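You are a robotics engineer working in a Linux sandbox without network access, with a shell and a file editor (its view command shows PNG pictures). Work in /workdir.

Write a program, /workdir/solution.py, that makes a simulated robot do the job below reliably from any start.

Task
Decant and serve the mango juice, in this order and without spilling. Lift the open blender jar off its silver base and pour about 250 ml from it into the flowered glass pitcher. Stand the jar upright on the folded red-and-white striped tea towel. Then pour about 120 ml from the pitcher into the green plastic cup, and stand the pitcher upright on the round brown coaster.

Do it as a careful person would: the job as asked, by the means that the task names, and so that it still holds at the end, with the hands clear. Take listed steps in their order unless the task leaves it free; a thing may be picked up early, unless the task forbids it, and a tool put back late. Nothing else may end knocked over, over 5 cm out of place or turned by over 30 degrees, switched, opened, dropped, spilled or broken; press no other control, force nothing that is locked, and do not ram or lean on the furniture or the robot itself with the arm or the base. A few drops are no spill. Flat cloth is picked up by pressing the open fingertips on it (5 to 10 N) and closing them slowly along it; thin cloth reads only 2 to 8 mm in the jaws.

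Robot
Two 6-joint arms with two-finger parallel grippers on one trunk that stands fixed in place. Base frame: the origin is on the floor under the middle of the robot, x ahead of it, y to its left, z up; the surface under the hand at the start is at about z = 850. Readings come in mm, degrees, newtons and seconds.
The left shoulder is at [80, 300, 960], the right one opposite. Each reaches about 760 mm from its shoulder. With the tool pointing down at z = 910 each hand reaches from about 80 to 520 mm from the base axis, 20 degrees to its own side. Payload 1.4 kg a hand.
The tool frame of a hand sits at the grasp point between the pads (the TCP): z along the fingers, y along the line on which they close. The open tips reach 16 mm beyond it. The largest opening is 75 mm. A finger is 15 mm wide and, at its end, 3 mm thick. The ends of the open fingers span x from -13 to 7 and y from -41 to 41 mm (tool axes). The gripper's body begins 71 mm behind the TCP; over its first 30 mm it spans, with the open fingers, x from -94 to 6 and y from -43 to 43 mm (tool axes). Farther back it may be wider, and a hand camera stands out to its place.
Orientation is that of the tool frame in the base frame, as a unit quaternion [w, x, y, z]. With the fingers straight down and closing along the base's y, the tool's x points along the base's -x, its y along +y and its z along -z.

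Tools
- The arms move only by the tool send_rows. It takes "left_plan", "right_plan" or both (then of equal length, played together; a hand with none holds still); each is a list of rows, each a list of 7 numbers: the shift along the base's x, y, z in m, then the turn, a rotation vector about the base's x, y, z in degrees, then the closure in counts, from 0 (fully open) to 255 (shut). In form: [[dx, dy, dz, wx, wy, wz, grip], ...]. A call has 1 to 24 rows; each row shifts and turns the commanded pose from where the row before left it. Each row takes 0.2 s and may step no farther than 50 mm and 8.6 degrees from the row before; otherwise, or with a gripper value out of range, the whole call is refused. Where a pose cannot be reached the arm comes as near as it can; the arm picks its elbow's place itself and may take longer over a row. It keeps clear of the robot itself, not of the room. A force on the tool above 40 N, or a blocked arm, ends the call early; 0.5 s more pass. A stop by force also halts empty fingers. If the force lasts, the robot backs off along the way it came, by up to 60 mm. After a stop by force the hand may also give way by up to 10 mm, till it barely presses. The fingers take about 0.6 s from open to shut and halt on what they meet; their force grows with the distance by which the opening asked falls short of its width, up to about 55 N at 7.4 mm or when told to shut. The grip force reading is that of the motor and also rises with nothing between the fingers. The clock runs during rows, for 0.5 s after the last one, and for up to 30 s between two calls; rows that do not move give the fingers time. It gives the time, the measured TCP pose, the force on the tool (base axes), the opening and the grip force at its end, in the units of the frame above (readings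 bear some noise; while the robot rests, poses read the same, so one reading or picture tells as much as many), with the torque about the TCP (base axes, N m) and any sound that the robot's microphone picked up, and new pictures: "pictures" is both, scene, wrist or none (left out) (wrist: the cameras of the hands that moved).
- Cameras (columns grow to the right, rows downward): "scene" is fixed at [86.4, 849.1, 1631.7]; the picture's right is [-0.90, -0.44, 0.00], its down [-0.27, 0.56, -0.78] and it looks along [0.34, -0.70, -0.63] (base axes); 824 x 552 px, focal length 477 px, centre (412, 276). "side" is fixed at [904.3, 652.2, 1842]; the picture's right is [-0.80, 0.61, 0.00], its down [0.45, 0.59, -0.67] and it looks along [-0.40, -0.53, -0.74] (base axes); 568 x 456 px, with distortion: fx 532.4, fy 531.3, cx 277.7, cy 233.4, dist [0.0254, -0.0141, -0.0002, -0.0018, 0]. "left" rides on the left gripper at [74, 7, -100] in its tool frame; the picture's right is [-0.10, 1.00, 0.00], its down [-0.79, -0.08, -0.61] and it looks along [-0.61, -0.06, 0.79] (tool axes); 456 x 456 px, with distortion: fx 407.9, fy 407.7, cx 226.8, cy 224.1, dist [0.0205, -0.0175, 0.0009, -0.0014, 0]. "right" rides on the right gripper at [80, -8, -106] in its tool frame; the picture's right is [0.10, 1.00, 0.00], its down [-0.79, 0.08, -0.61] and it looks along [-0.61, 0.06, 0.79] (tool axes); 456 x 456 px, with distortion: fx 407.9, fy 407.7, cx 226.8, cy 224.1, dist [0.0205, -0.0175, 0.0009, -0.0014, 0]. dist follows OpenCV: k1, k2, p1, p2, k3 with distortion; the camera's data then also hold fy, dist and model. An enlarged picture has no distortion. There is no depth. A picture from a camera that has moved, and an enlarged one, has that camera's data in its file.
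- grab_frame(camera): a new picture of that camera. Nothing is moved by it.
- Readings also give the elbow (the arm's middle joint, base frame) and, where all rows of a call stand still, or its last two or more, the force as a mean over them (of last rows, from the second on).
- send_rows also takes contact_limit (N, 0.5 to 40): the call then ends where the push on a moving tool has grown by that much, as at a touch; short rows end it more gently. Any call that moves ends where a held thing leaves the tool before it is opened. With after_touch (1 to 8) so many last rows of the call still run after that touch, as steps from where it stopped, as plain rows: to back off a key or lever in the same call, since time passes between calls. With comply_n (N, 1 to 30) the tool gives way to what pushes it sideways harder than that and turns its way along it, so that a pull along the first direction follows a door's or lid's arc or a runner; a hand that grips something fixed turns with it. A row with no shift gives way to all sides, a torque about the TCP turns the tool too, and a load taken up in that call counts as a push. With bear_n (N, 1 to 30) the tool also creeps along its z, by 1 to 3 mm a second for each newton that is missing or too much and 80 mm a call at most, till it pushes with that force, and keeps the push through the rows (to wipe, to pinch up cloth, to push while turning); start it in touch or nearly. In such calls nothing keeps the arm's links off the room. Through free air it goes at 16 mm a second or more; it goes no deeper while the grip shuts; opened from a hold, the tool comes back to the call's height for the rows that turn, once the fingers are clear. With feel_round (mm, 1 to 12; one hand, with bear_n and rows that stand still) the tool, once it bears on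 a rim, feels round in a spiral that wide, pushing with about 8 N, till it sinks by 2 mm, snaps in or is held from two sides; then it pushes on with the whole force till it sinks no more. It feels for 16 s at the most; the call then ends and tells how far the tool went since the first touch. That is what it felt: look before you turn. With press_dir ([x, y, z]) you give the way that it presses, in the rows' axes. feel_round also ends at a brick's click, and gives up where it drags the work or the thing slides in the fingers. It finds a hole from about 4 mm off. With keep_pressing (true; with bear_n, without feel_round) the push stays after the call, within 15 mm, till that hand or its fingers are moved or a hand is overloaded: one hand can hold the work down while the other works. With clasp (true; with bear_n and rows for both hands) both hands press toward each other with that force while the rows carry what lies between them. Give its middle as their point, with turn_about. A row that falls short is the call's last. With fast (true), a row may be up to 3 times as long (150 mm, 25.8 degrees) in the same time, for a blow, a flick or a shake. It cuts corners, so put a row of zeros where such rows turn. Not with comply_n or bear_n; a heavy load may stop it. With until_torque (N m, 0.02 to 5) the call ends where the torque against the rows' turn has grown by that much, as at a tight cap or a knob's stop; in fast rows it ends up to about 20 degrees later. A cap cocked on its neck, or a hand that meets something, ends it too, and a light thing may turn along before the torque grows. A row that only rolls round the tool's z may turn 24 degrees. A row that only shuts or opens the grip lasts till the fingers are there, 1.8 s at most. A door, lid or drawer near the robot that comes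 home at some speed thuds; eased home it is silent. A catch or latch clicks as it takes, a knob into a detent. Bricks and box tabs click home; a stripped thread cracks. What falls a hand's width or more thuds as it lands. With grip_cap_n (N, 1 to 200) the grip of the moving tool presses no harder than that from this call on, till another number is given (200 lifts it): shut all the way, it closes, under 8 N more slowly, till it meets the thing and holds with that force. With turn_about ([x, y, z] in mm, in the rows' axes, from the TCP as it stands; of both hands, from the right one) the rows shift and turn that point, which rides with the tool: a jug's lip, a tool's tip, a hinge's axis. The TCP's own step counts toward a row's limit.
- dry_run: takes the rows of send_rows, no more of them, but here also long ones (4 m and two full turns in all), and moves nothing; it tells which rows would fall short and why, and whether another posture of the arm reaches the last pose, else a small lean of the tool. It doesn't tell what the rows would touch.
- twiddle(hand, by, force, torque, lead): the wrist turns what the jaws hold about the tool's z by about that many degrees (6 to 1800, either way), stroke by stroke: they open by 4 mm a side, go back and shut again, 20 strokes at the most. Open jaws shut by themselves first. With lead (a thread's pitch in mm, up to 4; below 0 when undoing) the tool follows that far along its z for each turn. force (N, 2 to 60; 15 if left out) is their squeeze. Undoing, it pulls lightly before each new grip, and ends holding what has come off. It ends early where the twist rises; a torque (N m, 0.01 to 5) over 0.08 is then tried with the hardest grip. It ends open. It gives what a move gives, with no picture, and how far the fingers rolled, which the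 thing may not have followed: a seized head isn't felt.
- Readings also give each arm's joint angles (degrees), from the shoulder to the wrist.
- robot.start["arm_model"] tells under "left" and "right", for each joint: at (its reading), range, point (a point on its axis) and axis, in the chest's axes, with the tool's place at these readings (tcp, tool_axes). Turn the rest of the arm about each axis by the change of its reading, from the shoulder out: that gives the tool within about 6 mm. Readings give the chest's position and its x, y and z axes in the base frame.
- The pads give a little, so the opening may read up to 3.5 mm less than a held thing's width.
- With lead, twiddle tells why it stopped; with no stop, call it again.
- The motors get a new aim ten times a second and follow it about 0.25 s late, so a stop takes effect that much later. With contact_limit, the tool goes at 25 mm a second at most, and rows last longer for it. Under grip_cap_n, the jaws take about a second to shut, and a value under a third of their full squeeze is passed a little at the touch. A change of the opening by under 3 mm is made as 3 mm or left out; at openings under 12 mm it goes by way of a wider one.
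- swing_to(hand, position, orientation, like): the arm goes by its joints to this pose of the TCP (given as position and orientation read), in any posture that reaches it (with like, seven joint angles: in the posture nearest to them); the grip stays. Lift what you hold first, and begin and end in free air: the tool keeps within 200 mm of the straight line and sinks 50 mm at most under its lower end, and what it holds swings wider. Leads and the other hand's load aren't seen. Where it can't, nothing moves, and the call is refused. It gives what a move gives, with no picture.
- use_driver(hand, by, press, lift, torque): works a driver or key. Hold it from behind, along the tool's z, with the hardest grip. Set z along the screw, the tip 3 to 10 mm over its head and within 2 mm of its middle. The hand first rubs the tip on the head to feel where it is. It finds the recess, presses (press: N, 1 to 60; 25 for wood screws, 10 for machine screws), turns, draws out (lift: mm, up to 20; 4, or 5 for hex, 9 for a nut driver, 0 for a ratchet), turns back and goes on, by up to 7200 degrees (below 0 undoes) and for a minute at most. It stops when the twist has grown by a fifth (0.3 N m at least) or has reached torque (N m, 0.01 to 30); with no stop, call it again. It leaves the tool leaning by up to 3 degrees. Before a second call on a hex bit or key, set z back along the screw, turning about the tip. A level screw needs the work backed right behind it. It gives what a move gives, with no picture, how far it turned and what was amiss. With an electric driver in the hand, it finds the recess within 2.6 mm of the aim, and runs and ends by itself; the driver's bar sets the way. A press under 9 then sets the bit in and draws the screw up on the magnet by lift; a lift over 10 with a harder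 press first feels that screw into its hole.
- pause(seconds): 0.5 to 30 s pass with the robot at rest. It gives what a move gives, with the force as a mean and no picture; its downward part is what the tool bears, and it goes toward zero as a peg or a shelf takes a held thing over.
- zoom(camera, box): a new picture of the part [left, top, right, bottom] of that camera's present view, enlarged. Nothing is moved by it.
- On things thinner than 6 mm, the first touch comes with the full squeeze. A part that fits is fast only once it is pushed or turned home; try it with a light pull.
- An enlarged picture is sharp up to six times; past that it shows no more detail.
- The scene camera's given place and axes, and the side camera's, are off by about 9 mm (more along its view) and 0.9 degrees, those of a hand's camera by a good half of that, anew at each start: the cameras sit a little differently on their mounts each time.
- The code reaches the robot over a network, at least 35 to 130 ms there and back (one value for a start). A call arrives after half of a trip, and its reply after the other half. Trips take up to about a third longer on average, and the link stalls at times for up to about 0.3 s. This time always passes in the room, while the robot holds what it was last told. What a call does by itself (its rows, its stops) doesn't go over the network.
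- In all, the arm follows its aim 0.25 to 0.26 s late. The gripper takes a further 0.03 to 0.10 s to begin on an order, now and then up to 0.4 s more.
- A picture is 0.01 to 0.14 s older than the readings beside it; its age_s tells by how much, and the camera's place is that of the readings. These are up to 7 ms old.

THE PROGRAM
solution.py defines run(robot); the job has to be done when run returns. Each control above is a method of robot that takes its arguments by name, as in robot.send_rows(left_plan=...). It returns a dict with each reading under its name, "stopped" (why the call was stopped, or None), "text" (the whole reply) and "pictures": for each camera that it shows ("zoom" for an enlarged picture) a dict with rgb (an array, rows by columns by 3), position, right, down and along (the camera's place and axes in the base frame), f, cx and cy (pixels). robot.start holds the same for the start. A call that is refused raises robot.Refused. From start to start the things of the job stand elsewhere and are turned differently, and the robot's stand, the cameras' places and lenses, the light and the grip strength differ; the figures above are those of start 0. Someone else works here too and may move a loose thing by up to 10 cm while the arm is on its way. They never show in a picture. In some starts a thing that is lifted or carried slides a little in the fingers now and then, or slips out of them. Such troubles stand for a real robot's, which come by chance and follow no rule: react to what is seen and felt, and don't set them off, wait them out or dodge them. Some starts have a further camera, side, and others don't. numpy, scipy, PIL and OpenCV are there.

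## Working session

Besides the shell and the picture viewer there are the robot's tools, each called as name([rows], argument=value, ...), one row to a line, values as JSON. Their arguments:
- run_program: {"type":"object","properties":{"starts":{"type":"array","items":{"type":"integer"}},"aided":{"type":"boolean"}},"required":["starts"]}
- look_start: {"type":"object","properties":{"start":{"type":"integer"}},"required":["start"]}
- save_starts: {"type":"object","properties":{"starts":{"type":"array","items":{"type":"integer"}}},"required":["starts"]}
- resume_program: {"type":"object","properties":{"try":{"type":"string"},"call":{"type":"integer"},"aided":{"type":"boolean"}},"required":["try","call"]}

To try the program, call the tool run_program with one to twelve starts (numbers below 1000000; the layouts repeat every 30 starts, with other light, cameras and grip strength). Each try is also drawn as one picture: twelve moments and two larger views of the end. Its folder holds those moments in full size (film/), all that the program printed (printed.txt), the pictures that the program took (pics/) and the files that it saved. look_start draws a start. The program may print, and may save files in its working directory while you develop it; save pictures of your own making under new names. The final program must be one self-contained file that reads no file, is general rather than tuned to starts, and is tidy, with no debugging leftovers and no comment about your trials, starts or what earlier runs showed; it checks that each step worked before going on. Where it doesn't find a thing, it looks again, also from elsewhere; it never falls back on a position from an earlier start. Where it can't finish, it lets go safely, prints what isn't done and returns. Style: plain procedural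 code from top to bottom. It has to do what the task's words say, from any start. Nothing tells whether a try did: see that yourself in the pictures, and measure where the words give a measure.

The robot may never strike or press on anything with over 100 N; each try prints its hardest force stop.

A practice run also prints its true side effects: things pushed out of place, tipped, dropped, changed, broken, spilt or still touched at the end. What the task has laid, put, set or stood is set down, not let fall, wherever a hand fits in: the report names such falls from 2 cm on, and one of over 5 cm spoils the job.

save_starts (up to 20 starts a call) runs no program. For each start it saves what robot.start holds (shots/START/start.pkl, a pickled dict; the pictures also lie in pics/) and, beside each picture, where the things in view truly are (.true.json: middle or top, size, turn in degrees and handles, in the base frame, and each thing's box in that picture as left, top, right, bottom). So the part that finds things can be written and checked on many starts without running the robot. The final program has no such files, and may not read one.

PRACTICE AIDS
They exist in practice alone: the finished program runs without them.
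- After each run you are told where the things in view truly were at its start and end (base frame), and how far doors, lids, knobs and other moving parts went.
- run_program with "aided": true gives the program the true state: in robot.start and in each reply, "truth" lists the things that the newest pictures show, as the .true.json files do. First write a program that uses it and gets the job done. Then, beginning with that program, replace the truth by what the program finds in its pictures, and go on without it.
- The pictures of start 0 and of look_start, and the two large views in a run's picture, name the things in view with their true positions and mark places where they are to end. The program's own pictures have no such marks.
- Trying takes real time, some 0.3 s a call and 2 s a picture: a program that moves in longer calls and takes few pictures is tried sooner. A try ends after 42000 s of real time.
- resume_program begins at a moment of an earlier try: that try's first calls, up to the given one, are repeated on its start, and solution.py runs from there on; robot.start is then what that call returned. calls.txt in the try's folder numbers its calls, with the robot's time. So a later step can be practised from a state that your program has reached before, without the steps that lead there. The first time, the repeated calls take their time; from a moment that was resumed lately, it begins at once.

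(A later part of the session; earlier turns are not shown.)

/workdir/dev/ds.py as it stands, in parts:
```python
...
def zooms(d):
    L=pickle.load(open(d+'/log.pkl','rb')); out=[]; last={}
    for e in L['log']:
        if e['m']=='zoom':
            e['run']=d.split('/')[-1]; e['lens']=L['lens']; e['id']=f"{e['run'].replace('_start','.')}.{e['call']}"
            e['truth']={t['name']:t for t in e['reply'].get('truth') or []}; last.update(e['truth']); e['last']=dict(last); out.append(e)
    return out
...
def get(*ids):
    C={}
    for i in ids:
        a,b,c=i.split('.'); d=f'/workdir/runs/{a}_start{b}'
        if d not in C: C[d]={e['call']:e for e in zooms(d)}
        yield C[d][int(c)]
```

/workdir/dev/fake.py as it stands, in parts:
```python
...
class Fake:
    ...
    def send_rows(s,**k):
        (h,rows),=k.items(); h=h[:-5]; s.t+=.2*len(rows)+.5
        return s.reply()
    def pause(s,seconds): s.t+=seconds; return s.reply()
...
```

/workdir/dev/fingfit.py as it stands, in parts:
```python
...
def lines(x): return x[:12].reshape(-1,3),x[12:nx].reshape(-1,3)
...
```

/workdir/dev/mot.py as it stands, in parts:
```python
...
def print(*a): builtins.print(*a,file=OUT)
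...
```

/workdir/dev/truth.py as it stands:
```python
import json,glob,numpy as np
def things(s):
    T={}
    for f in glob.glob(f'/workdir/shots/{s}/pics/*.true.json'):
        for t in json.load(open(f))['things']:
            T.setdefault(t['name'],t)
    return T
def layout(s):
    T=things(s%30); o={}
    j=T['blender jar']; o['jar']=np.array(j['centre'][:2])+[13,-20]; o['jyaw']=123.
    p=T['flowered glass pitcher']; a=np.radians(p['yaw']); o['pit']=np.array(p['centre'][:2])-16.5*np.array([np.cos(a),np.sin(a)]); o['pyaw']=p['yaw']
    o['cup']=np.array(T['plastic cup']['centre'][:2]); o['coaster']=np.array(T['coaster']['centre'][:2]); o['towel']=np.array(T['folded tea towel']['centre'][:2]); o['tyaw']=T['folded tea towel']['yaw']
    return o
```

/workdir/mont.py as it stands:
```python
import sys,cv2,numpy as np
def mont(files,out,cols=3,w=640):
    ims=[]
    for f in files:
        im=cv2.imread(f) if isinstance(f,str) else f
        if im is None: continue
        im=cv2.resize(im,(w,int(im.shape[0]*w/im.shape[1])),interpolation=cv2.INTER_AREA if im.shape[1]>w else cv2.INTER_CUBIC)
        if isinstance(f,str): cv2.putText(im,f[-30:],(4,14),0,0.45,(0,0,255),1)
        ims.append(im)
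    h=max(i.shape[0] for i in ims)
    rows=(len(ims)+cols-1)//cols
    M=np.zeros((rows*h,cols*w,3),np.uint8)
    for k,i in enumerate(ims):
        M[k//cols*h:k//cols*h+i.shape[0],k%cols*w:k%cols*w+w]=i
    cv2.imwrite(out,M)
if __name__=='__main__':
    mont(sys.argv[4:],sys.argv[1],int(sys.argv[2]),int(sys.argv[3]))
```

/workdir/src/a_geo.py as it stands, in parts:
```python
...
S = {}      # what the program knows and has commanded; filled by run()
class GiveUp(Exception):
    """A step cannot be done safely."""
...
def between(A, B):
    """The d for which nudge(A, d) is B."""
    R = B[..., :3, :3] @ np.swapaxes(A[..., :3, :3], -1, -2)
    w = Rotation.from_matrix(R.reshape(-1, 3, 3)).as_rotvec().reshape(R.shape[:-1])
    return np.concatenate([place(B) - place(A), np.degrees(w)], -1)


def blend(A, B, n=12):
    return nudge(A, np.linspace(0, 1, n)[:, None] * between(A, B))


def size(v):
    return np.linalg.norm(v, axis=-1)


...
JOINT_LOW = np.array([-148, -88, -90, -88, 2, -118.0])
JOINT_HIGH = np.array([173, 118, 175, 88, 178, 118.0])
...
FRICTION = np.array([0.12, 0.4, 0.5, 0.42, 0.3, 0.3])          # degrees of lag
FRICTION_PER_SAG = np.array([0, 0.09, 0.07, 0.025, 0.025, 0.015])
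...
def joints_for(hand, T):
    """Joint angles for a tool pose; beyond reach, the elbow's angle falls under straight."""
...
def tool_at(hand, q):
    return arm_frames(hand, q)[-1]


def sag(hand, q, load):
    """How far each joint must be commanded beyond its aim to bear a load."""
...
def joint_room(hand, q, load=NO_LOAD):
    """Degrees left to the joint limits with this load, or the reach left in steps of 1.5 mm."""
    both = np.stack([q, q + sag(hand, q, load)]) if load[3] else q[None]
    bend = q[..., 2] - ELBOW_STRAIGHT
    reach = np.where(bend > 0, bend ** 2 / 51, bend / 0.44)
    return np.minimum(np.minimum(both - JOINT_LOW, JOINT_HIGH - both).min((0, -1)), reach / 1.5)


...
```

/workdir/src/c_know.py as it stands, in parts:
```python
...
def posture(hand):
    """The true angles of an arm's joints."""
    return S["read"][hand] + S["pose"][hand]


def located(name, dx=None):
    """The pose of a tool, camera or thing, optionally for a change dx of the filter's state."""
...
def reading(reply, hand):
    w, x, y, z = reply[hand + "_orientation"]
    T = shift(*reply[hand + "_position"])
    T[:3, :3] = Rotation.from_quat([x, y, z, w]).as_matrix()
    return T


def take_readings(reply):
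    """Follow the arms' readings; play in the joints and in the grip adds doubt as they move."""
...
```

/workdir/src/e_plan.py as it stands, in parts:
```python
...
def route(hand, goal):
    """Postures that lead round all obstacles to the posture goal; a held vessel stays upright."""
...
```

```bash
cd /workdir; cat > src/d_move.py <<'EOF'


# ---------------------------------------------------------------- moving a soft arm

def send(hand, postures, loads):
    """One call: command the postures, each beyond its aim by the sag and the friction."""
    arm, rows = S[hand], []
    grip = int(round(255 * (1 - arm["opening"] / 75)))
    for q, load in zip(postures, loads):
        arm["lag"] = np.clip(arm["lag"] + 8 * (q - arm["aim"]), -1, 1)
        bend = sag(hand, q, load)
        lead = (FRICTION + FRICTION_PER_SAG * np.abs(bend)) * arm["lag"]
        command = tool_at(hand, np.clip(q - S["pose"][hand] + bend + lead + arm["trim"], JOINT_LOW, JOINT_HIGH))
        step = between(arm["command"], command)
        parts = int(max(size(step[:3]) / 49, size(step[3:]) / 8.5)) + 1
        rows += [[*map(float, step / parts * [0.001, 0.001, 0.001, 1, 1, 1]), grip]] * parts
        arm.update(aim=q, load=load, command=command)
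    for k in range(0, len(rows), 24):
        reply = S["robot"].send_rows(**{hand + "_plan": rows[k:k + 24]})
        take_readings(reply)
        if reply["stopped"]:
            arm.update(aim=posture(hand), command=reading(reply, hand))
            raise GiveUp(f"the {hand} arm was stopped: {reply['stopped']}")


def follow(hand, path, pace=1.0, load=None, rows=2):
    """Ease along a path of postures, while the load changes to the given one."""
    arm = S[hand]
    path = np.vstack([arm["aim"], path])
    tools = tool_at(hand, path)
    steps = between(tools[:-1], tools[1:])
    way = np.r_[0, np.cumsum(np.maximum(size(steps[:, :3]) / 22, size(steps[:, 3:]) / 4) / pace + 1e-6)]
    calls = int(way[-1] / 22) + 1
    rows = max(int(way[-1] / calls) + 2, rows)
    t = np.linspace(0, 1, rows + 1)[1:]
    first, last = arm["load"], arm["load"] if load is None else load
    for k in range(calls):
        share = (k + t - 0.4 * np.sin(2 * np.pi * t) / (2 * np.pi)) / calls
        postures = np.stack([np.interp(share * way[-1], way, joint) for joint in path.T], -1)
        send(hand, postures, first + share[:, None] * (last - first))


def aimed(hand):
    return tool_at(hand, S[hand]["aim"])


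def slide(hand, tools, **how):
    """Move the tool through the given poses on straight lines."""
    corners = np.concatenate([aimed(hand)[None], tools.reshape(-1, 4, 4)])
    line = np.concatenate([blend(A, B, 7)[1:] for A, B in zip(corners, corners[1:])])
    follow(hand, joints_for(hand, line), **how)


def travel(hand, T):
    """Take the tool to the pose T, round whatever is in the way."""
    follow(hand, route(hand, joints_for(hand, T)), 0.9 if S[hand]["holds"] else 1.4)


def settle(hand, mm=1.5):
    """Trim the command until the arm is where it aims."""
    arm = S[hand]
    for _ in range(3):
        off = between(located(hand), aimed(hand))
        if size(off[:3]) < mm and size(off[3:]) < 0.4 * mm:
            return
        arm["trim"] = np.clip(arm["trim"] + 0.7 * (arm["aim"] - posture(hand)), -6, 6)
        follow(hand, arm["aim"])


def relax(hand):
    """Aim at where the arm is, so that it pushes no more than its load needs."""
    S[hand].update(aim=posture(hand), trim=np.zeros(6), lag=np.zeros(6))


def set_jaws(hand, opening):
    S[hand]["opening"] = opening
    follow(hand, S[hand]["aim"], rows=5)


def wait(seconds):
    take_readings(S["robot"].pause(seconds=seconds))
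EOF
python - <<'EOF'
import re
s=open('/workdir/src/a_geo.py').read()
s=s.replace("""    both = np.stack([q, q + sag(hand, q, load)]) if load[3] else q[None]
    bend""","""    q = q - S["pose"][hand]
    both = np.stack([q, q + sag(hand, q, load)]) if load[3] else q[None]
    bend""")
open('/workdir/src/a_geo.py','w').write(s)
EOF
export OMP_NUM_THREADS=1; cd dev; time python replay.py scene,side,left,right '01[12]*'
```

```text
0 l5/4.7 | r13/0.6 | tow 47/0 e9 | coa 45/0 e10 | cup 93/0 e3 | jar 42/0 e2 y-0 m88 | pit 72/5 e4 y0 m67 | G 42b 35a 18c 5! 5d
3 l13/0.3 | r11/0.6 | tow 33/0 e39 | coa 63/0 e27 | cup 98/19 e10 | jar 34/7 e10 y-1 m50 | pit 73/5 e8 y0 m50 | G 44a 42b 26c 16! 6d
1 l13/0.2 | r13/1.4 | tow 44/0 e13 | coa 61/0 e1 | cup 79/0 e6 | jar 36/0 e10 y3 m44 | pit 101/0 e1 y1 m76 | G 41b 29a 8c 7! 5!
10 l13/0.8 | r13/0.5 | tow 24/6 e13 | coa 75/0 e11 | cup 64/0 e8 | jar 53/0 e9 y-0 m77 | pit 73/0 e9 y-0 m33 | G 45a 41b 36c 23d 10! 5! 5! 5!
13 l12/1.2 | r11/0.9 | tow 41/29 e12 | coa 66/0 e19 | cup 122/0 e17 | jar 63/0 e19 y0 m70 | pit 84/5 e13 y-1 m33 | G 46b 31c 24! 21a 20d 6! 5!
16 l9/1.3 | r11/0.8 | tow 22/0 e15 | coa 55/0 e6 | cup 109/0 e6 | jar 42/0 e3 y1 m85 | pit 64/4 e6 y-1 m76 | G 53a 42b 29c 10! 7d
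18 l12/0.7 | r12/0.7 | tow 46/7 e21 | coa 77/0 e11 | cup 113/0 e8 | jar 39/0 e8 y-1 m70 | pit 104/7 e6 y-1 m29 | G 40a 27b 23c 19! 18d 7! 5!
2 l11/2.3 | r11/1.7 | tow 32/0 e12 | coa 84/0 e11 | cup 106/0 e6 | jar 18/0 e5 y-0 m27 | pit 88/0 e4 y1 m42 | G 31a 25c 22b 16! 12d 6! 5! 5! 5!
22 l11/0.4 | r12/0.6 | tow 37/0 e15 | coa 79/0 e14 | cup 62/0 e3 | jar 60/9 e6 y0 m88 | pit 104/4 e9 y0 m49 | G 32a 23b 16c 6! 6!
23 l12/0.4 | r11/0.7 | tow 57/13 e22 | coa 67/0 e25 | cup 55/0 e15 | jar 53/0 e15 y1 m98 | pit 73/0 e8 y0 m31 | G 33a 25c 23b 4!
27 l13/0.3 | r15/0.3 | tow 26/0 e15 | coa 66/0 e15 | cup 96/0 e11 | jar 51/0 e15 y0 m69 | pit 118/0 e14 y1 m43 | G 48b 39a 18c 13d 7! 5!
29 l9/1.1 | r10/1.2 | tow 44/0 e9 | coa 71/0 e9 | cup 57/0 e13 | jar 46/0 e11 y-0 m101 | pit 62/4 e14 y-1 m22 | G 28a 9! 5b 4!
5 l14/1.2 | r13/0.9 | tow 24/0 e28 | coa 83/0 e9 | cup 102/0 e9 | jar 43/0 e10 y-0 m77 | pit 101/0 e9 y0 m67 | G 41a 20c 20d 19b 8! 5!
8 l14/0.2 | r13/1.1 | tow 58/0 e4 | coa 62/0 e5 | cup 92/0 e6 | jar 23/0 e12 y0 m67 | pit 110/8 e3 y0 m70 | G 22a 8b 6d
[11. 15. 16. 16. 15. 14. 15. 14. 17. 15. 14. 16. 16. 15.]
real	1m45.741s
user	3m13.552s
sys	0m13.492s
```

```bash
cd /workdir/dev; export OMP_NUM_THREADS=1; python replay.py scene,left,right '01[12]*'; python replay.py left,right '01[12]*'
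```

```text
0 l5/4.7 | r13/0.6 | tow 38/0 e14 | coa 35/0 e5 | cup 49/0 e6 | jar 36/0 e15 y-1 m41 | pit 34/0 e7 y1 m26 | G 38b 22c 11a 4d
3 l13/0.3 | r11/0.6 | tow 22/11 e40 | coa 55/0 e30 | cup 68/0 e17 | jar 28/0 e30 y-6 m17 | pit 44/11 e19 y-1 m11 | G 37b 29a 24c 19! 6! 5d
1 l13/0.2 | r13/1.4 | tow 32/0 e17 | coa 32/0 e9 | cup 36/0 e13 | jar 16/0 e27 y5 m20 | pit 73/0 e7 y2 m47 | G 23a 18b 4!
10 l13/0.8 | r13/0.5 | tow 18/0 e12 | coa 51/0 e11 | cup 39/0 e7 | jar 37/0 e10 y-0 m21 | pit 42/0 e9 y0 m16 | G 32a 23c 21d 21b 5! 5!
13 l12/1.2 | r11/0.9 | tow 41/0 e16 | coa 49/0 e21 | cup 99/0 e22 | jar 17/0 e23 y0 m46 | pit 47/0 e14 y-1 m1 | G 41b 34c 21d 20a 5!
16 l9/1.3 | r11/0.8 | tow 18/0 e15 | coa 44/0 e7 | cup 97/0 e6 | jar 31/0 e5 y0 m55 | pit 61/5 e7 y-1 m43 | G 36a 35b 26c 8! 6d 5! 4!
18 l12/0.7 | r12/0.7 | tow 45/7 e21 | coa 59/0 e12 | cup 91/0 e7 | jar 12/0 e8 y-1 m30 | pit 83/7 e5 y-1 m8 | G 38a 27b 24c 19! 17d 7!
2 l11/2.3 | r11/1.7 | tow 24/0 e10 | coa 68/0 e6 | cup 94/0 e5 | jar 11/0 e5 y0 m15 | pit 79/0 e5 y1 m37 | G 23a 16! 16b 12d 6! 6c 5! 4! 4!
22 l11/0.4 | r12/0.6 | tow 21/0 e17 | coa 48/0 e16 | cup 45/0 e3 | jar 45/0 e8 y0 m37 | pit 56/5 e11 y0 m46 | G 15a 11b 8! 6!
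23 l12/0.4 | r11/0.7 | tow 49/13 e32 | coa 44/0 e28 | cup 37/0 e15 | jar 37/0 e16 y1 m32 | pit 44/0 e11 y1 m12 | G 32a 29c 23b 5!
27 l13/0.3 | r15/0.3 | tow 23/0 e20 | coa 61/0 e14 | cup 67/0 e11 | jar 44/0 e19 y1 m38 | pit 98/0 e14 y1 m23 | G 41a 33b 15c 6! 4!
29 l9/1.1 | r10/1.2 | tow 18/0 e31 | coa 48/0 e24 | cup 25/0 e23 | jar 30/0 e13 y0 m51 | pit 52/5 e14 y1 m13 | G 8! 5a 4!
5 l14/1.2 | r13/0.9 | tow 19/5 e29 | coa 63/0 e8 | cup 69/0 e9 | jar 34/0 e9 y-1 m47 | pit 79/0 e9 y0 m40 | G 25a 15b 8! 5c
8 l14/0.2 | r13/1.1 | tow 53/0 e5 | coa 52/0 e8 | cup 46/0 e8 | jar 8/0 e9 y1 m21 | pit 92/5 e4 y-1 m29 | G 17a 7b
[ 8. 10. 11. 11. 10. 11. 10. 10. 12. 10.  9. 11. 11. 11.]
0 l5/4.7 | r13/0.6 | tow 21/0 e20 | coa 22/0 e3 | cup 50/0 e6 | jar 25/0 e6 y-6 m2 | pit 40/0 e7 y-1 m11 | G 38b 21c 7a 5d
3 l13/0.3 | r11/0.6 | tow 22/0 e22 | coa 37/0 e12 | cup 51/0 e6 | jar 8/0 e42 y5 m1 | pit 24/5 e20 y-155 m3 | G 31b 24c 11a 6d
1 l13/0.2 | r13/1.4 | tow 5/0 e11 | coa 33/0 e9 | cup NONE | jar 12/0 e6 y-1 m4 | pit 53/0 e5 y1 m3 | G 
10 l13/0.8 | r13/0.5 | tow 11/10 e20 | coa 37/0 e11 | cup 41/0 e8 | jar NONE | pit 39/0 e10 y0 m15 | G 32a 19d 18c 16b 5! 5! 4!
13 l12/1.2 | r11/0.9 | tow 26/0 e16 | coa 12/0 e19 | cup 52/0 e13 | jar 8/0 e30 y1 m1 | pit 40/0 e13 y-1 m5 | G 26b 22a 18c
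16 l9/1.3 | r11/0.8 | towel NONE | coa 46/0 e3 | cup 62/0 e4 | jar 4/0 e40 y-117 m0 | pit 40/6 e8 y1 m2 | G 27b 23a 16c 5d
18 l12/0.7 | r12/0.7 | tow 16/7 e25 | coa 30/0 e2 | cup 44/0 e6 | jar NONE | pit 33/6 e12 y71 m2 | G 31a 19b 19d 18c 7! 5!
2 l11/2.3 | r11/1.7 | tow 12/6 e20 | coa 43/0 e3 | cup 48/0 e3 | jar NONE | pit 47/0 e4 y-0 m11 | G 24a 17b 12d 6! 5! 4c 4!
22 l11/0.4 | r12/0.6 | tow 13/7 e10 | coa 27/0 e4 | cup 31/0 e10 | jar NONE | pit 43/4 e14 y1 m17 | G 17a 10b 7! 5!
23 l12/0.4 | r11/0.7 | tow 13/5 e32 | coa 7/5 e50 | cup 31/0 e12 | jar 10/0 e41 y-120 m1 | pit 29/9 e19 y-1 m5 | G 28c 25a 23b
27 l13/0.3 | r15/0.3 | tow 15/0 e14 | coa 30/0 e16 | cup 46/0 e7 | jar NONE | pit 46/0 e11 y2 m10 | G 22b 20a 16c 5!
29 l9/1.1 | r10/1.2 | tow 12/0 e25 | coa 28/0 e18 | cup NONE | jar NONE | pit 31/0 e20 y138 m8 | G 8! 5!
5 l14/1.2 | r13/0.9 | tow 5/0 e24 | coa 57/0 e2 | cup 50/0 e11 | jar NONE | pit 58/0 e11 y-2 m9 | G 25a 16b 7! 6c
8 l14/0.2 | r13/1.1 | tow 23/0 e30 | coa 11/9 e18 | cup 37/0 e11 | jar 9/0 e13 y-156 m0 | pit 53/0 e4 y-0 m4 | G 8a
[4. 5. 5. 4. 5. 5. 4. 4. 4. 5. 4. 4. 4. 5.]
```

```bash
cd /workdir; python mont.py v/m.jpg 2 800 shots/3/pics/000_scene.png shots/3/pics/000_side.png shots/22/pics/000_scene.png shots/22/pics/000_side.png; ls shots/3/pics; python - <<'EOF'
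import sys; sys.path.insert(0,'dev')
from truth import *
for k in range(30):
    o=layout(k); print(k,{n:np.round(v).astype(int).tolist() for n,v in o.items() if n!='jyaw'})
EOF
```

```text
000_left.json
000_left.png
000_left.true.json
000_right.json
000_right.png
000_right.true.json
000_scene.json
000_scene.png
000_scene.true.json
000_side.json
000_side.png
000_side.true.json
0 {'jar': [790, 150], 'pit': [555, 100], 'pyaw': 5, 'cup': [534, -171], 'coaster': [368, 126], 'towel': [456, 447], 'tyaw': -127}
1 {'jar': [790, -150], 'pit': [436, -307], 'pyaw': 5, 'cup': [487, -512], 'coaster': [420, -113], 'towel': [441, 144], 'tyaw': 33}
2 {'jar': [790, 150], 'pit': [640, -33], 'pyaw': 171, 'cup': [432, -190], 'coaster': [502, 160], 'towel': [476, 364], 'tyaw': 11}
3 {'jar': [790, 200], 'pit': [542, 56], 'pyaw': 101, 'cup': [535, -108], 'coaster': [378, 166], 'towel': [469, 348], 'tyaw': 93}
4 {'jar': [790, 250], 'pit': [554, 128], 'pyaw': -81, 'cup': [467, -57], 'coaster': [391, 176], 'towel': [428, 494], 'tyaw': 174}
5 {'jar': [790, 150], 'pit': [482, -64], 'pyaw': 3, 'cup': [441, -214], 'coaster': [512, 163], 'towel': [456, 451], 'tyaw': 132}
6 {'jar': [790, 250], 'pit': [559, 55], 'pyaw': -12, 'cup': [458, -98], 'coaster': [401, 167], 'towel': [418, 511], 'tyaw': -108}
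7 {'jar': [790, 150], 'pit': [536, -8], 'pyaw': -6, 'cup': [424, -163], 'coaster': [376, 127], 'towel': [470, 437], 'tyaw': 91}
8 {'jar': [740, 0], 'pit': [534, -133], 'pyaw': 98, 'cup': [454, -363], 'coaster': [366, -72], 'towel': [407, 300], 'tyaw': 77}
9 {'jar': [790, 250], 'pit': [622, 67], 'pyaw': 7, 'cup': [426, -68], 'coaster': [399, 247], 'towel': [403, 491], 'tyaw': 177}
10 {'jar': [790, 150], 'pit': [438, 19], 'pyaw': 14, 'cup': [416, -183], 'coaster': [470, 181], 'towel': [439, 430], 'tyaw': 69}
11 {'jar': [790, 150], 'pit': [648, -29], 'pyaw': 178, 'cup': [495, -172], 'coaster': [422, 57], 'towel': [412, 244], 'tyaw': -10}
12 {'jar': [790, 150], 'pit': [574, 27], 'pyaw': 100, 'cup': [428, -70], 'coaster': [389, 168], 'towel': [428, 464], 'tyaw': -29}
13 {'jar': [790, 100], 'pit': [603, -87], 'pyaw': 2, 'cup': [394, -128], 'coaster': [381, 76], 'towel': [462, 382], 'tyaw': -109}
14 {'jar': [740, 100], 'pit': [574, -94], 'pyaw': -7, 'cup': [332, -94], 'coaster': [332, 98], 'towel': [398, 307], 'tyaw': -10}
15 {'jar': [790, 150], 'pit': [558, 51], 'pyaw': 94, 'cup': [455, -190], 'coaster': [397, 88], 'towel': [437, 422], 'tyaw': 130}
16 {'jar': [790, 250], 'pit': [559, 229], 'pyaw': -82, 'cup': [481, -9], 'coaster': [400, 196], 'towel': [449, 468], 'tyaw': 140}
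17 {'jar': [790, 150], 'pit': [665, -34], 'pyaw': -8, 'cup': [503, -139], 'coaster': [420, 171], 'towel': [459, 419], 'tyaw': -110}
18 {'jar': [790, 100], 'pit': [590, 32], 'pyaw': -95, 'cup': [436, -104], 'coaster': [394, 33], 'towel': [479, 293], 'tyaw': -158}
19 {'jar': [790, 200], 'pit': [539, 173], 'pyaw': 19, 'cup': [429, 16], 'coaster': [376, 210], 'towel': [473, 483], 'tyaw': 160}
20 {'jar': [790, 350], 'pit': [550, 212], 'pyaw': -90, 'cup': [370, 145], 'coaster': [379, 274], 'towel': [430, 534], 'tyaw': -8}
21 {'jar': [790, 150], 'pit': [564, -21], 'pyaw': 82, 'cup': [416, -194], 'coaster': [390, 63], 'towel': [420, 300], 'tyaw': 158}
22 {'jar': [740, -100], 'pit': [525, -236], 'pyaw': 102, 'cup': [441, -371], 'coaster': [351, -151], 'towel': [363, 166], 'tyaw': -153}
23 {'jar': [740, 0], 'pit': [545, -181], 'pyaw': 1, 'cup': [371, -235], 'coaster': [364, -79], 'towel': [369, 249], 'tyaw': -19}
24 {'jar': [790, 150], 'pit': [576, 45], 'pyaw': 111, 'cup': [407, -191], 'coaster': [392, 94], 'towel': [414, 294], 'tyaw': 126}
25 {'jar': [790, 200], 'pit': [550, 62], 'pyaw': -90, 'cup': [434, -148], 'coaster': [396, 105], 'towel': [454, 403], 'tyaw': 127}
26 {'jar': [790, 150], 'pit': [547, -27], 'pyaw': -2, 'cup': [402, -141], 'coaster': [489, 158], 'towel': [430, 456], 'tyaw': 166}
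27 {'jar': [790, 250], 'pit': [607, 62], 'pyaw': -173, 'cup': [412, -114], 'coaster': [386, 259], 'towel': [413, 502], 'tyaw': -84}
28 {'jar': [790, 150], 'pit': [554, 50], 'pyaw': -8, 'cup': [403, -121], 'coaster': [393, 140], 'towel': [445, 393], 'tyaw': -62}
29 {'jar': [790, -250], 'pit': [586, -377], 'pyaw': -174, 'cup': [394, -607], 'coaster': [383, -276], 'towel': [414, -54], 'tyaw': -163}
```

View /workdir/v/m.jpg

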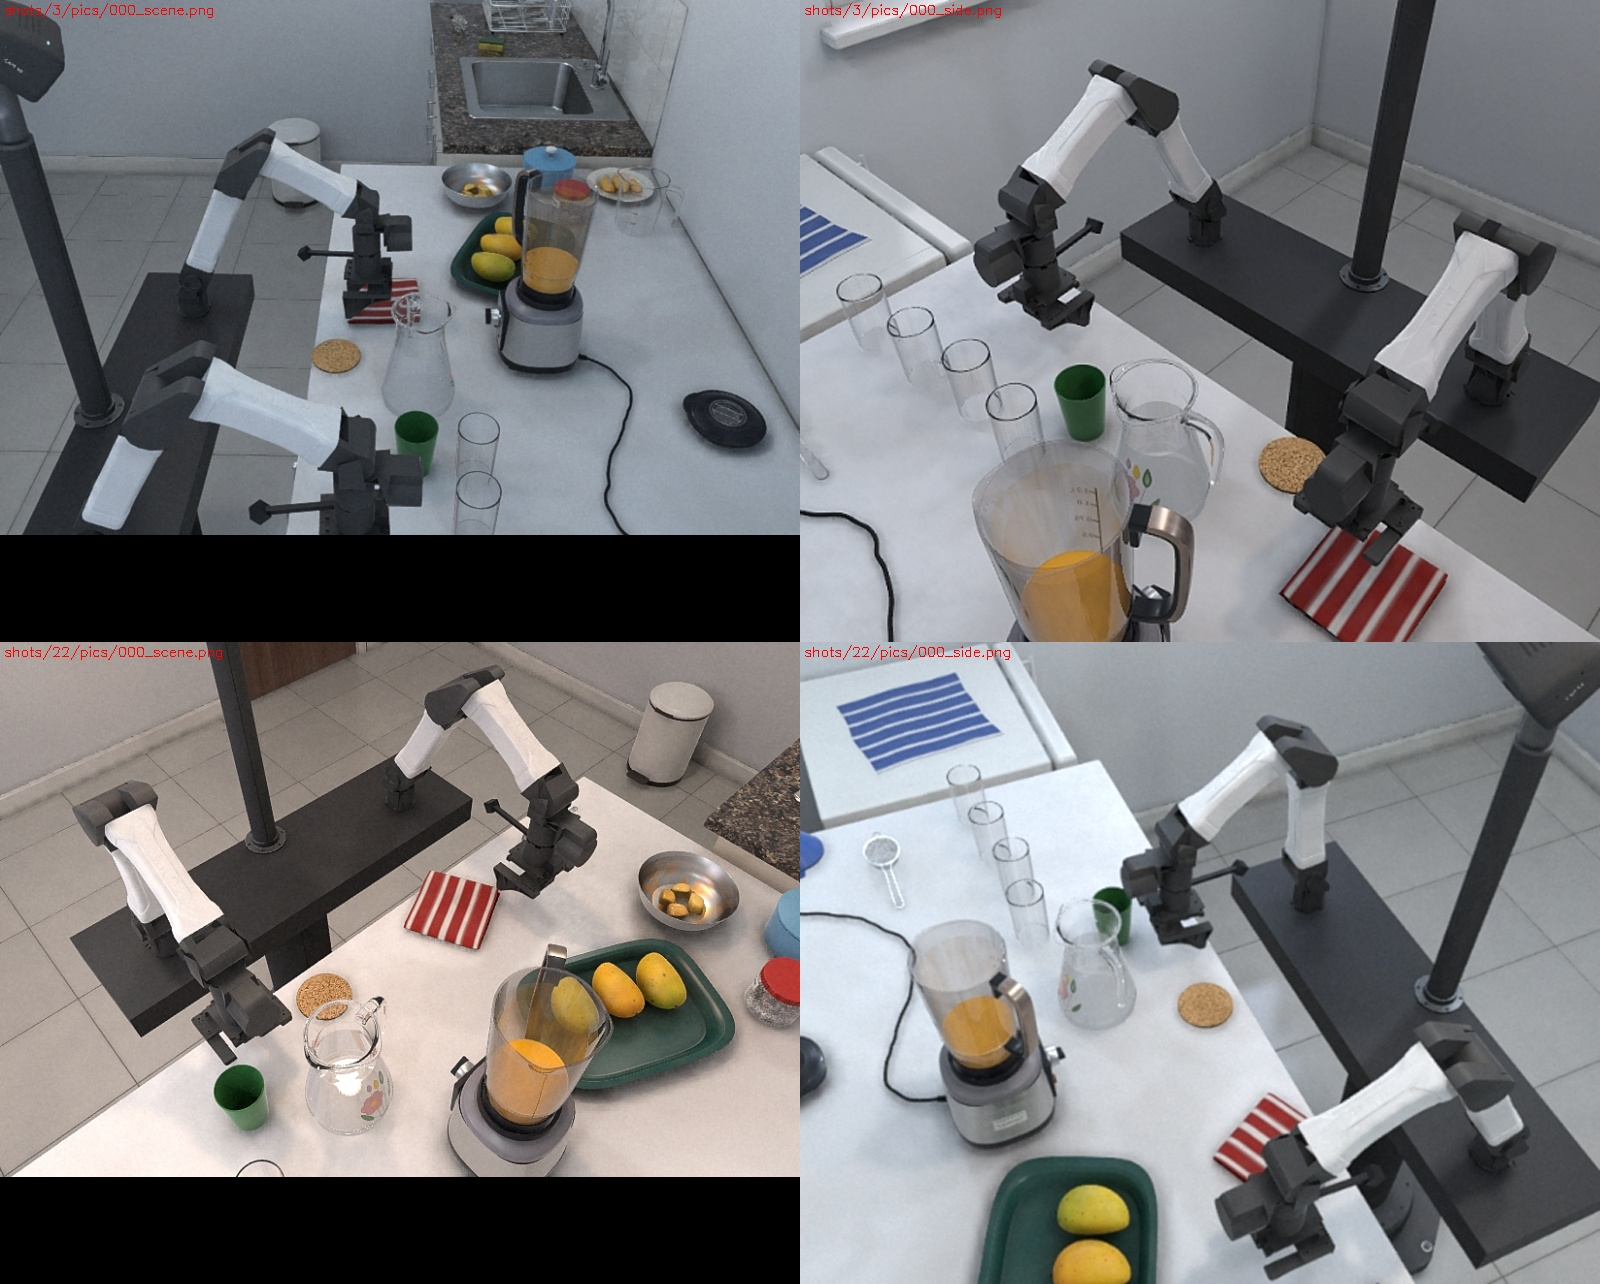

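```bash
cd /workdir/dev; cat lg.py; python - <<'EOF'
from ds import *
for e in zooms('/workdir/runs/012_start5'):
    if 'pour' in e['stack'] or 'stand' in e['stack'] or 'inspect' in e['stack']: print(e['call'],e['camera'],e['stack'][-3:],cv2.imdecode(e['view']['png'],1).shape[:2],round(e['view']['f']),{k:round(v) for k,v in e['S']['juice'].items()},round(e['S'].get('tilt',0),1))
EOF
```

```text
import pickle,glob,cv2,numpy as np,sys
sys.path.insert(0,'/workdir')
from mont import mont
def logof(d):
    L=pickle.load(open(glob.glob(f'/workdir/runs/{d}*')[0]+'/log.pkl','rb')); return L
def bgr(e): return cv2.imdecode(e['view']['png'],1)[:,:,::-1].copy()
def lab(e):
    im=bgr(e); cv2.putText(im,f"{e['call']} {e['camera']} {e['stack'][-3] if len(e['stack'])>2 else ''}",(5,22),0,.7,(0,0,255),2); return im
if __name__=='__main__':
    L=logof(sys.argv[1])['log']; Z=[e for e in L if e['m']=='zoom']
    if len(sys.argv)==2: print(' '.join(f"{e['call']}{e['camera'][:2]}" for e in Z))
    else:
        want=[int(a) for a in sys.argv[4:]]
        mont([lab(e) for e in Z if e['call'] in want],'/workdir/v/m.jpg',int(sys.argv[2]),int(sys.argv[3]))
26 scene ['inspect', 'look', 'snap'] (552, 824) 2022 {'jar': 400, 'pitcher': 0, 'cup': 0} 0
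27 side ['inspect', 'look', 'snap'] (453, 568) 1738 {'jar': 400, 'pitcher': 0, 'cup': 0} 0
28 right ['inspect', 'look', 'snap'] (456, 456) 459 {'jar': 400, 'pitcher': 0, 'cup': 0} 0
31 scene ['inspect', 'look', 'snap'] (552, 824) 1469 {'jar': 400, 'pitcher': 0, 'cup': 0} 0
32 side ['inspect', 'look', 'snap'] (453, 568) 1344 {'jar': 400, 'pitcher': 0, 'cup': 0} 0
33 left ['inspect', 'look', 'snap'] (456, 456) 519 {'jar': 400, 'pitcher': 0, 'cup': 0} 0
62 scene ['pour', 'look', 'snap'] (552, 824) 1044 {'jar': 400, 'pitcher': 0, 'cup': 0} 0.0
63 side ['pour', 'look', 'snap'] (453, 568) 1282 {'jar': 400, 'pitcher': 0, 'cup': 0} 0.0
64 right ['pour', 'look', 'snap'] (456, 456) 410 {'jar': 400, 'pitcher': 0, 'cup': 0} 0.0
65 left ['pour', 'look', 'snap'] (456, 456) 409 {'jar': 400, 'pitcher': 0, 'cup': 0} 0.0
67 scene ['pour', 'look', 'snap'] (552, 824) 1125 {'jar': 400, 'pitcher': 0, 'cup': 0} 53.4
68 side ['pour', 'look', 'snap'] (453, 568) 1310 {'jar': 400, 'pitcher': 0, 'cup': 0} 53.4
69 right ['pour', 'look', 'snap'] (456, 456) 410 {'jar': 400, 'pitcher': 0, 'cup': 0} 53.4
71 scene ['pour', 'look', 'snap'] (552, 824) 1134 {'jar': 400, 'pitcher': 0, 'cup': 0} 65.4
72 side ['pour', 'look', 'snap'] (453, 568) 1239 {'jar': 400, 'pitcher': 0, 'cup': 0} 65.4
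73 right ['pour', 'look', 'snap'] (456, 456) 415 {'jar': 400, 'pitcher': 0, 'cup': 0} 65.4
76 right ['run', 'pour', 'snap'] (456, 456) 436 {'jar': 400, 'pitcher': 0, 'cup': 0} 74.9
79 right ['run', 'pour', 'snap'] (456, 456) 426 {'jar': 400, 'pitcher': 0, 'cup': 0} 67.9
80 right ['run', 'pour', 'snap'] (456, 456) 632 {'jar': 400, 'pitcher': 0, 'cup': 0} 67.9
83 right ['run', 'pour', 'snap'] (456, 456) 432 {'jar': 338, 'pitcher': 62, 'cup': 0} 77.2
86 right ['run', 'pour', 'snap'] (456, 456) 428 {'jar': 338, 'pitcher': 62, 'cup': 0} 70.2
87 right ['run', 'pour', 'snap'] (456, 456) 632 {'jar': 338, 'pitcher': 62, 'cup': 0} 70.2
90 right ['run', 'pour', 'snap'] (456, 456) 432 {'jar': 250, 'pitcher': 150, 'cup': 0} 79.0
93 right ['run', 'pour', 'snap'] (456, 456) 432 {'jar': 250, 'pitcher': 150, 'cup': 0} 72.0
94 right ['run', 'pour', 'snap'] (456, 456) 632 {'jar': 250, 'pitcher': 150, 'cup': 0} 72.0
97 right ['run', 'pour', 'snap'] (456, 456) 431 {'jar': 188, 'pitcher': 212, 'cup': 0} 80.5
100 right ['run', 'pour', 'snap'] (456, 456) 437 {'jar': 188, 'pitcher': 212, 'cup': 0} 73.5
101 right ['run', 'pour', 'snap'] (456, 456) 632 {'jar': 188, 'pitcher': 212, 'cup': 0} 73.5
102 scene ['pour', 'look', 'snap'] (552, 824) 2022 {'jar': 138, 'pitcher': 262, 'cup': 0} 73.5
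103 side ['pour', 'look', 'snap'] (453, 568) 1738 {'jar': 138, 'pitcher': 262, 'cup': 0} 73.5
104 right ['pour', 'look', 'snap'] (456, 456) 574 {'jar': 138, 'pitcher': 262, 'cup': 0} 73.5
107 left ['pour', 'look', 'snap'] (456, 456) 410 {'jar': 138, 'pitcher': 262, 'cup': 0} 0
108 right ['pour', 'look', 'snap'] (456, 456) 660 {'jar': 138, 'pitcher': 262, 'cup': 0} 0
113 scene ['stand', 'look', 'snap'] (552, 824) 1346 {'jar': 138, 'pitcher': 262, 'cup': 0} 0
114 side ['stand', 'look', 'snap'] (453, 568) 1163 {'jar': 138, 'pitcher': 262, 'cup': 0} 0
115 right ['stand', 'look', 'snap'] (456, 456) 456 {'jar': 138, 'pitcher': 262, 'cup': 0} 0
116 left ['stand', 'look', 'snap'] (456, 456) 409 {'jar': 138, 'pitcher': 262, 'cup': 0} 0
121 scene ['stand', 'look', 'snap'] (552, 824) 1877 {'jar': 138, 'pitcher': 262, 'cup': 0} 0
122 side ['stand', 'look', 'snap'] (453, 568) 1278 {'jar': 138, 'pitcher': 262, 'cup': 0} 0
123 right ['stand', 'look', 'snap'] (456, 456) 661 {'jar': 138, 'pitcher': 262, 'cup': 0} 0
125 scene ['stand', 'look', 'snap'] (552, 824) 1920 {'jar': 138, 'pitcher': 262, 'cup': 0} 0
126 side ['stand', 'look', 'snap'] (453, 568) 1315 {'jar': 138, 'pitcher': 262, 'cup': 0} 0
127 right ['stand', 'look', 'snap'] (456, 456) 663 {'jar': 138, 'pitcher': 262, 'cup': 0} 0
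132 scene ['stand', 'look', 'snap'] (552, 824) 1947 {'jar': 138, 'pitcher': 262, 'cup': 0} 0
133 side ['stand', 'look', 'snap'] (453, 568) 1345 {'jar': 138, 'pitcher': 262, 'cup': 0} 0
134 right ['stand', 'look', 'snap'] (456, 456) 663 {'jar': 138, 'pitcher': 262, 'cup': 0} 0
135 left ['stand', 'look', 'snap'] (456, 456) 410 {'jar': 138, 'pitcher': 262, 'cup': 0} 0
140 scene ['inspect', 'look', 'snap'] (552, 824) 2022 {'jar': 138, 'pitcher': 262, 'cup': 0} 0
141 side ['inspect', 'look', 'snap'] (453, 568) 1738 {'jar': 138, 'pitcher': 262, 'cup': 0} 0
142 left ['inspect', 'look', 'snap'] (456, 456) 489 {'jar': 138, 'pitcher': 262, 'cup': 0} 0
164 scene ['pour', 'look', 'snap'] (552, 824) 1695 {'jar': 138, 'pitcher': 262, 'cup': 0} 0.0
165 side ['pour', 'look', 'snap'] (453, 568) 1353 {'jar': 138, 'pitcher': 262, 'cup': 0} 0.0
166 right ['pour', 'look', 'snap'] (456, 456) 410 {'jar': 138, 'pitcher': 262, 'cup': 0} 0.0
167 left ['pour', 'look', 'snap'] (456, 456) 409 {'jar': 138, 'pitcher': 262, 'cup': 0} 0.0
173 scene ['pour', 'look', 'snap'] (552, 824) 1938 {'jar': 138, 'pitcher': 262, 'cup': 0} 65.6
174 side ['pour', 'look', 'snap'] (453, 568) 1602 {'jar': 138, 'pitcher': 262, 'cup': 0} 65.6
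175 right ['pour', 'look', 'snap'] (456, 456) 411 {'jar': 138, 'pitcher': 262, 'cup': 0} 65.6
177 scene ['pour', 'look', 'snap'] (552, 824) 2082 {'jar': 138, 'pitcher': 262, 'cup': 0} 77.6
178 side ['pour', 'look', 'snap'] (453, 568) 1742 {'jar': 138, 'pitcher': 262, 'cup': 0} 77.6
179 right ['pour', 'look', 'snap'] (456, 456) 413 {'jar': 138, 'pitcher': 262, 'cup': 0} 77.6
182 right ['run', 'pour', 'snap'] (456, 456) 466 {'jar': 138, 'pitcher': 262, 'cup': 0} 86.7
185 right ['run', 'pour', 'snap'] (456, 456) 465 {'jar': 138, 'pitcher': 262, 'cup': 0} 79.7
186 right ['run', 'pour', 'snap'] (456, 456) 909 {'jar': 138, 'pitcher': 262, 'cup': 0} 79.7
189 right ['run', 'pour', 'snap'] (456, 456) 468 {'jar': 138, 'pitcher': 232, 'cup': 30} 88.2
192 right ['run', 'pour', 'snap'] (456, 456) 476 {'jar': 138, 'pitcher': 232, 'cup': 30} 81.2
193 right ['run', 'pour', 'snap'] (456, 456) 904 {'jar': 138, 'pitcher': 232, 'cup': 30} 81.2
196 right ['run', 'pour', 'snap'] (456, 456) 469 {'jar': 138, 'pitcher': 190, 'cup': 72} 89.4
199 right ['run', 'pour', 'snap'] (456, 456) 481 {'jar': 138, 'pitcher': 190, 'cup': 72} 82.4
200 right ['run', 'pour', 'snap'] (456, 456) 904 {'jar': 138, 'pitcher': 190, 'cup': 72} 82.4
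203 right ['run', 'pour', 'snap'] (456, 456) 473 {'jar': 138, 'pitcher': 160, 'cup': 102} 90.5
206 right ['run', 'pour', 'snap'] (456, 456) 489 {'jar': 138, 'pitcher': 160, 'cup': 102} 83.5
207 right ['run', 'pour', 'snap'] (456, 456) 909 {'jar': 138, 'pitcher': 160, 'cup': 102} 83.5
208 scene ['pour', 'look', 'snap'] (552, 824) 3195 {'jar': 138, 'pitcher': 136, 'cup': 126} 83.5
209 side ['pour', 'look', 'snap'] (453, 568) 2870 {'jar': 138, 'pitcher': 136, 'cup': 126} 83.5
210 right ['pour', 'look', 'snap'] (456, 456) 773 {'jar': 138, 'pitcher': 136, 'cup': 126} 83.5
213 left ['pour', 'look', 'snap'] (456, 456) 410 {'jar': 138, 'pitcher': 136, 'cup': 126} 0
214 right ['pour', 'look', 'snap'] (456, 456) 529 {'jar': 138, 'pitcher': 136, 'cup': 126} 0
218 scene ['stand', 'look', 'snap'] (552, 824) 1629 {'jar': 138, 'pitcher': 136, 'cup': 126} 0
219 side ['stand', 'look', 'snap'] (453, 568) 1320 {'jar': 138, 'pitcher': 136, 'cup': 126} 0
220 right ['stand', 'look', 'snap'] (456, 456) 415 {'jar': 138, 'pitcher': 136, 'cup': 126} 0
221 left ['stand', 'look', 'snap'] (456, 456) 409 {'jar': 138, 'pitcher': 136, 'cup': 126} 0
226 scene ['stand', 'look', 'snap'] (552, 824) 2003 {'jar': 138, 'pitcher': 136, 'cup': 126} 0
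227 side ['stand', 'look', 'snap'] (453, 568) 1613 {'jar': 138, 'pitcher': 136, 'cup': 126} 0
228 right ['stand', 'look', 'snap'] (456, 456) 539 {'jar': 138, 'pitcher': 136, 'cup': 126} 0
232 scene ['stand', 'look', 'snap'] (552, 824) 2032 {'jar': 138, 'pitcher': 136, 'cup': 126} 0
233 side ['stand', 'look', 'snap'] (453, 568) 1673 {'jar': 138, 'pitcher': 136, 'cup': 126} 0
234 right ['stand', 'look', 'snap'] (456, 456) 568 {'jar': 138, 'pitcher': 136, 'cup': 126} 0
239 scene ['stand', 'look', 'snap'] (552, 824) 2062 {'jar': 138, 'pitcher': 136, 'cup': 126} 0
240 side ['stand', 'look', 'snap'] (453, 568) 1689 {'jar': 138, 'pitcher': 136, 'cup': 126} 0
241 right ['stand', 'look', 'snap'] (456, 456) 599 {'jar': 138, 'pitcher': 136, 'cup': 126} 0
242 left ['stand', 'look', 'snap'] (456, 456) 415 {'jar': 138, 'pitcher': 136, 'cup': 126} 0
```

```bash
cd /workdir/dev; python lg.py 012_start5 5 380 26 27 31 32 33 80 87 94 101 102 103 108 132 133 134 186 193 200 207 208 209 210 214 239 241
```

```text
(no output)
```

View /workdir/v/m.jpg

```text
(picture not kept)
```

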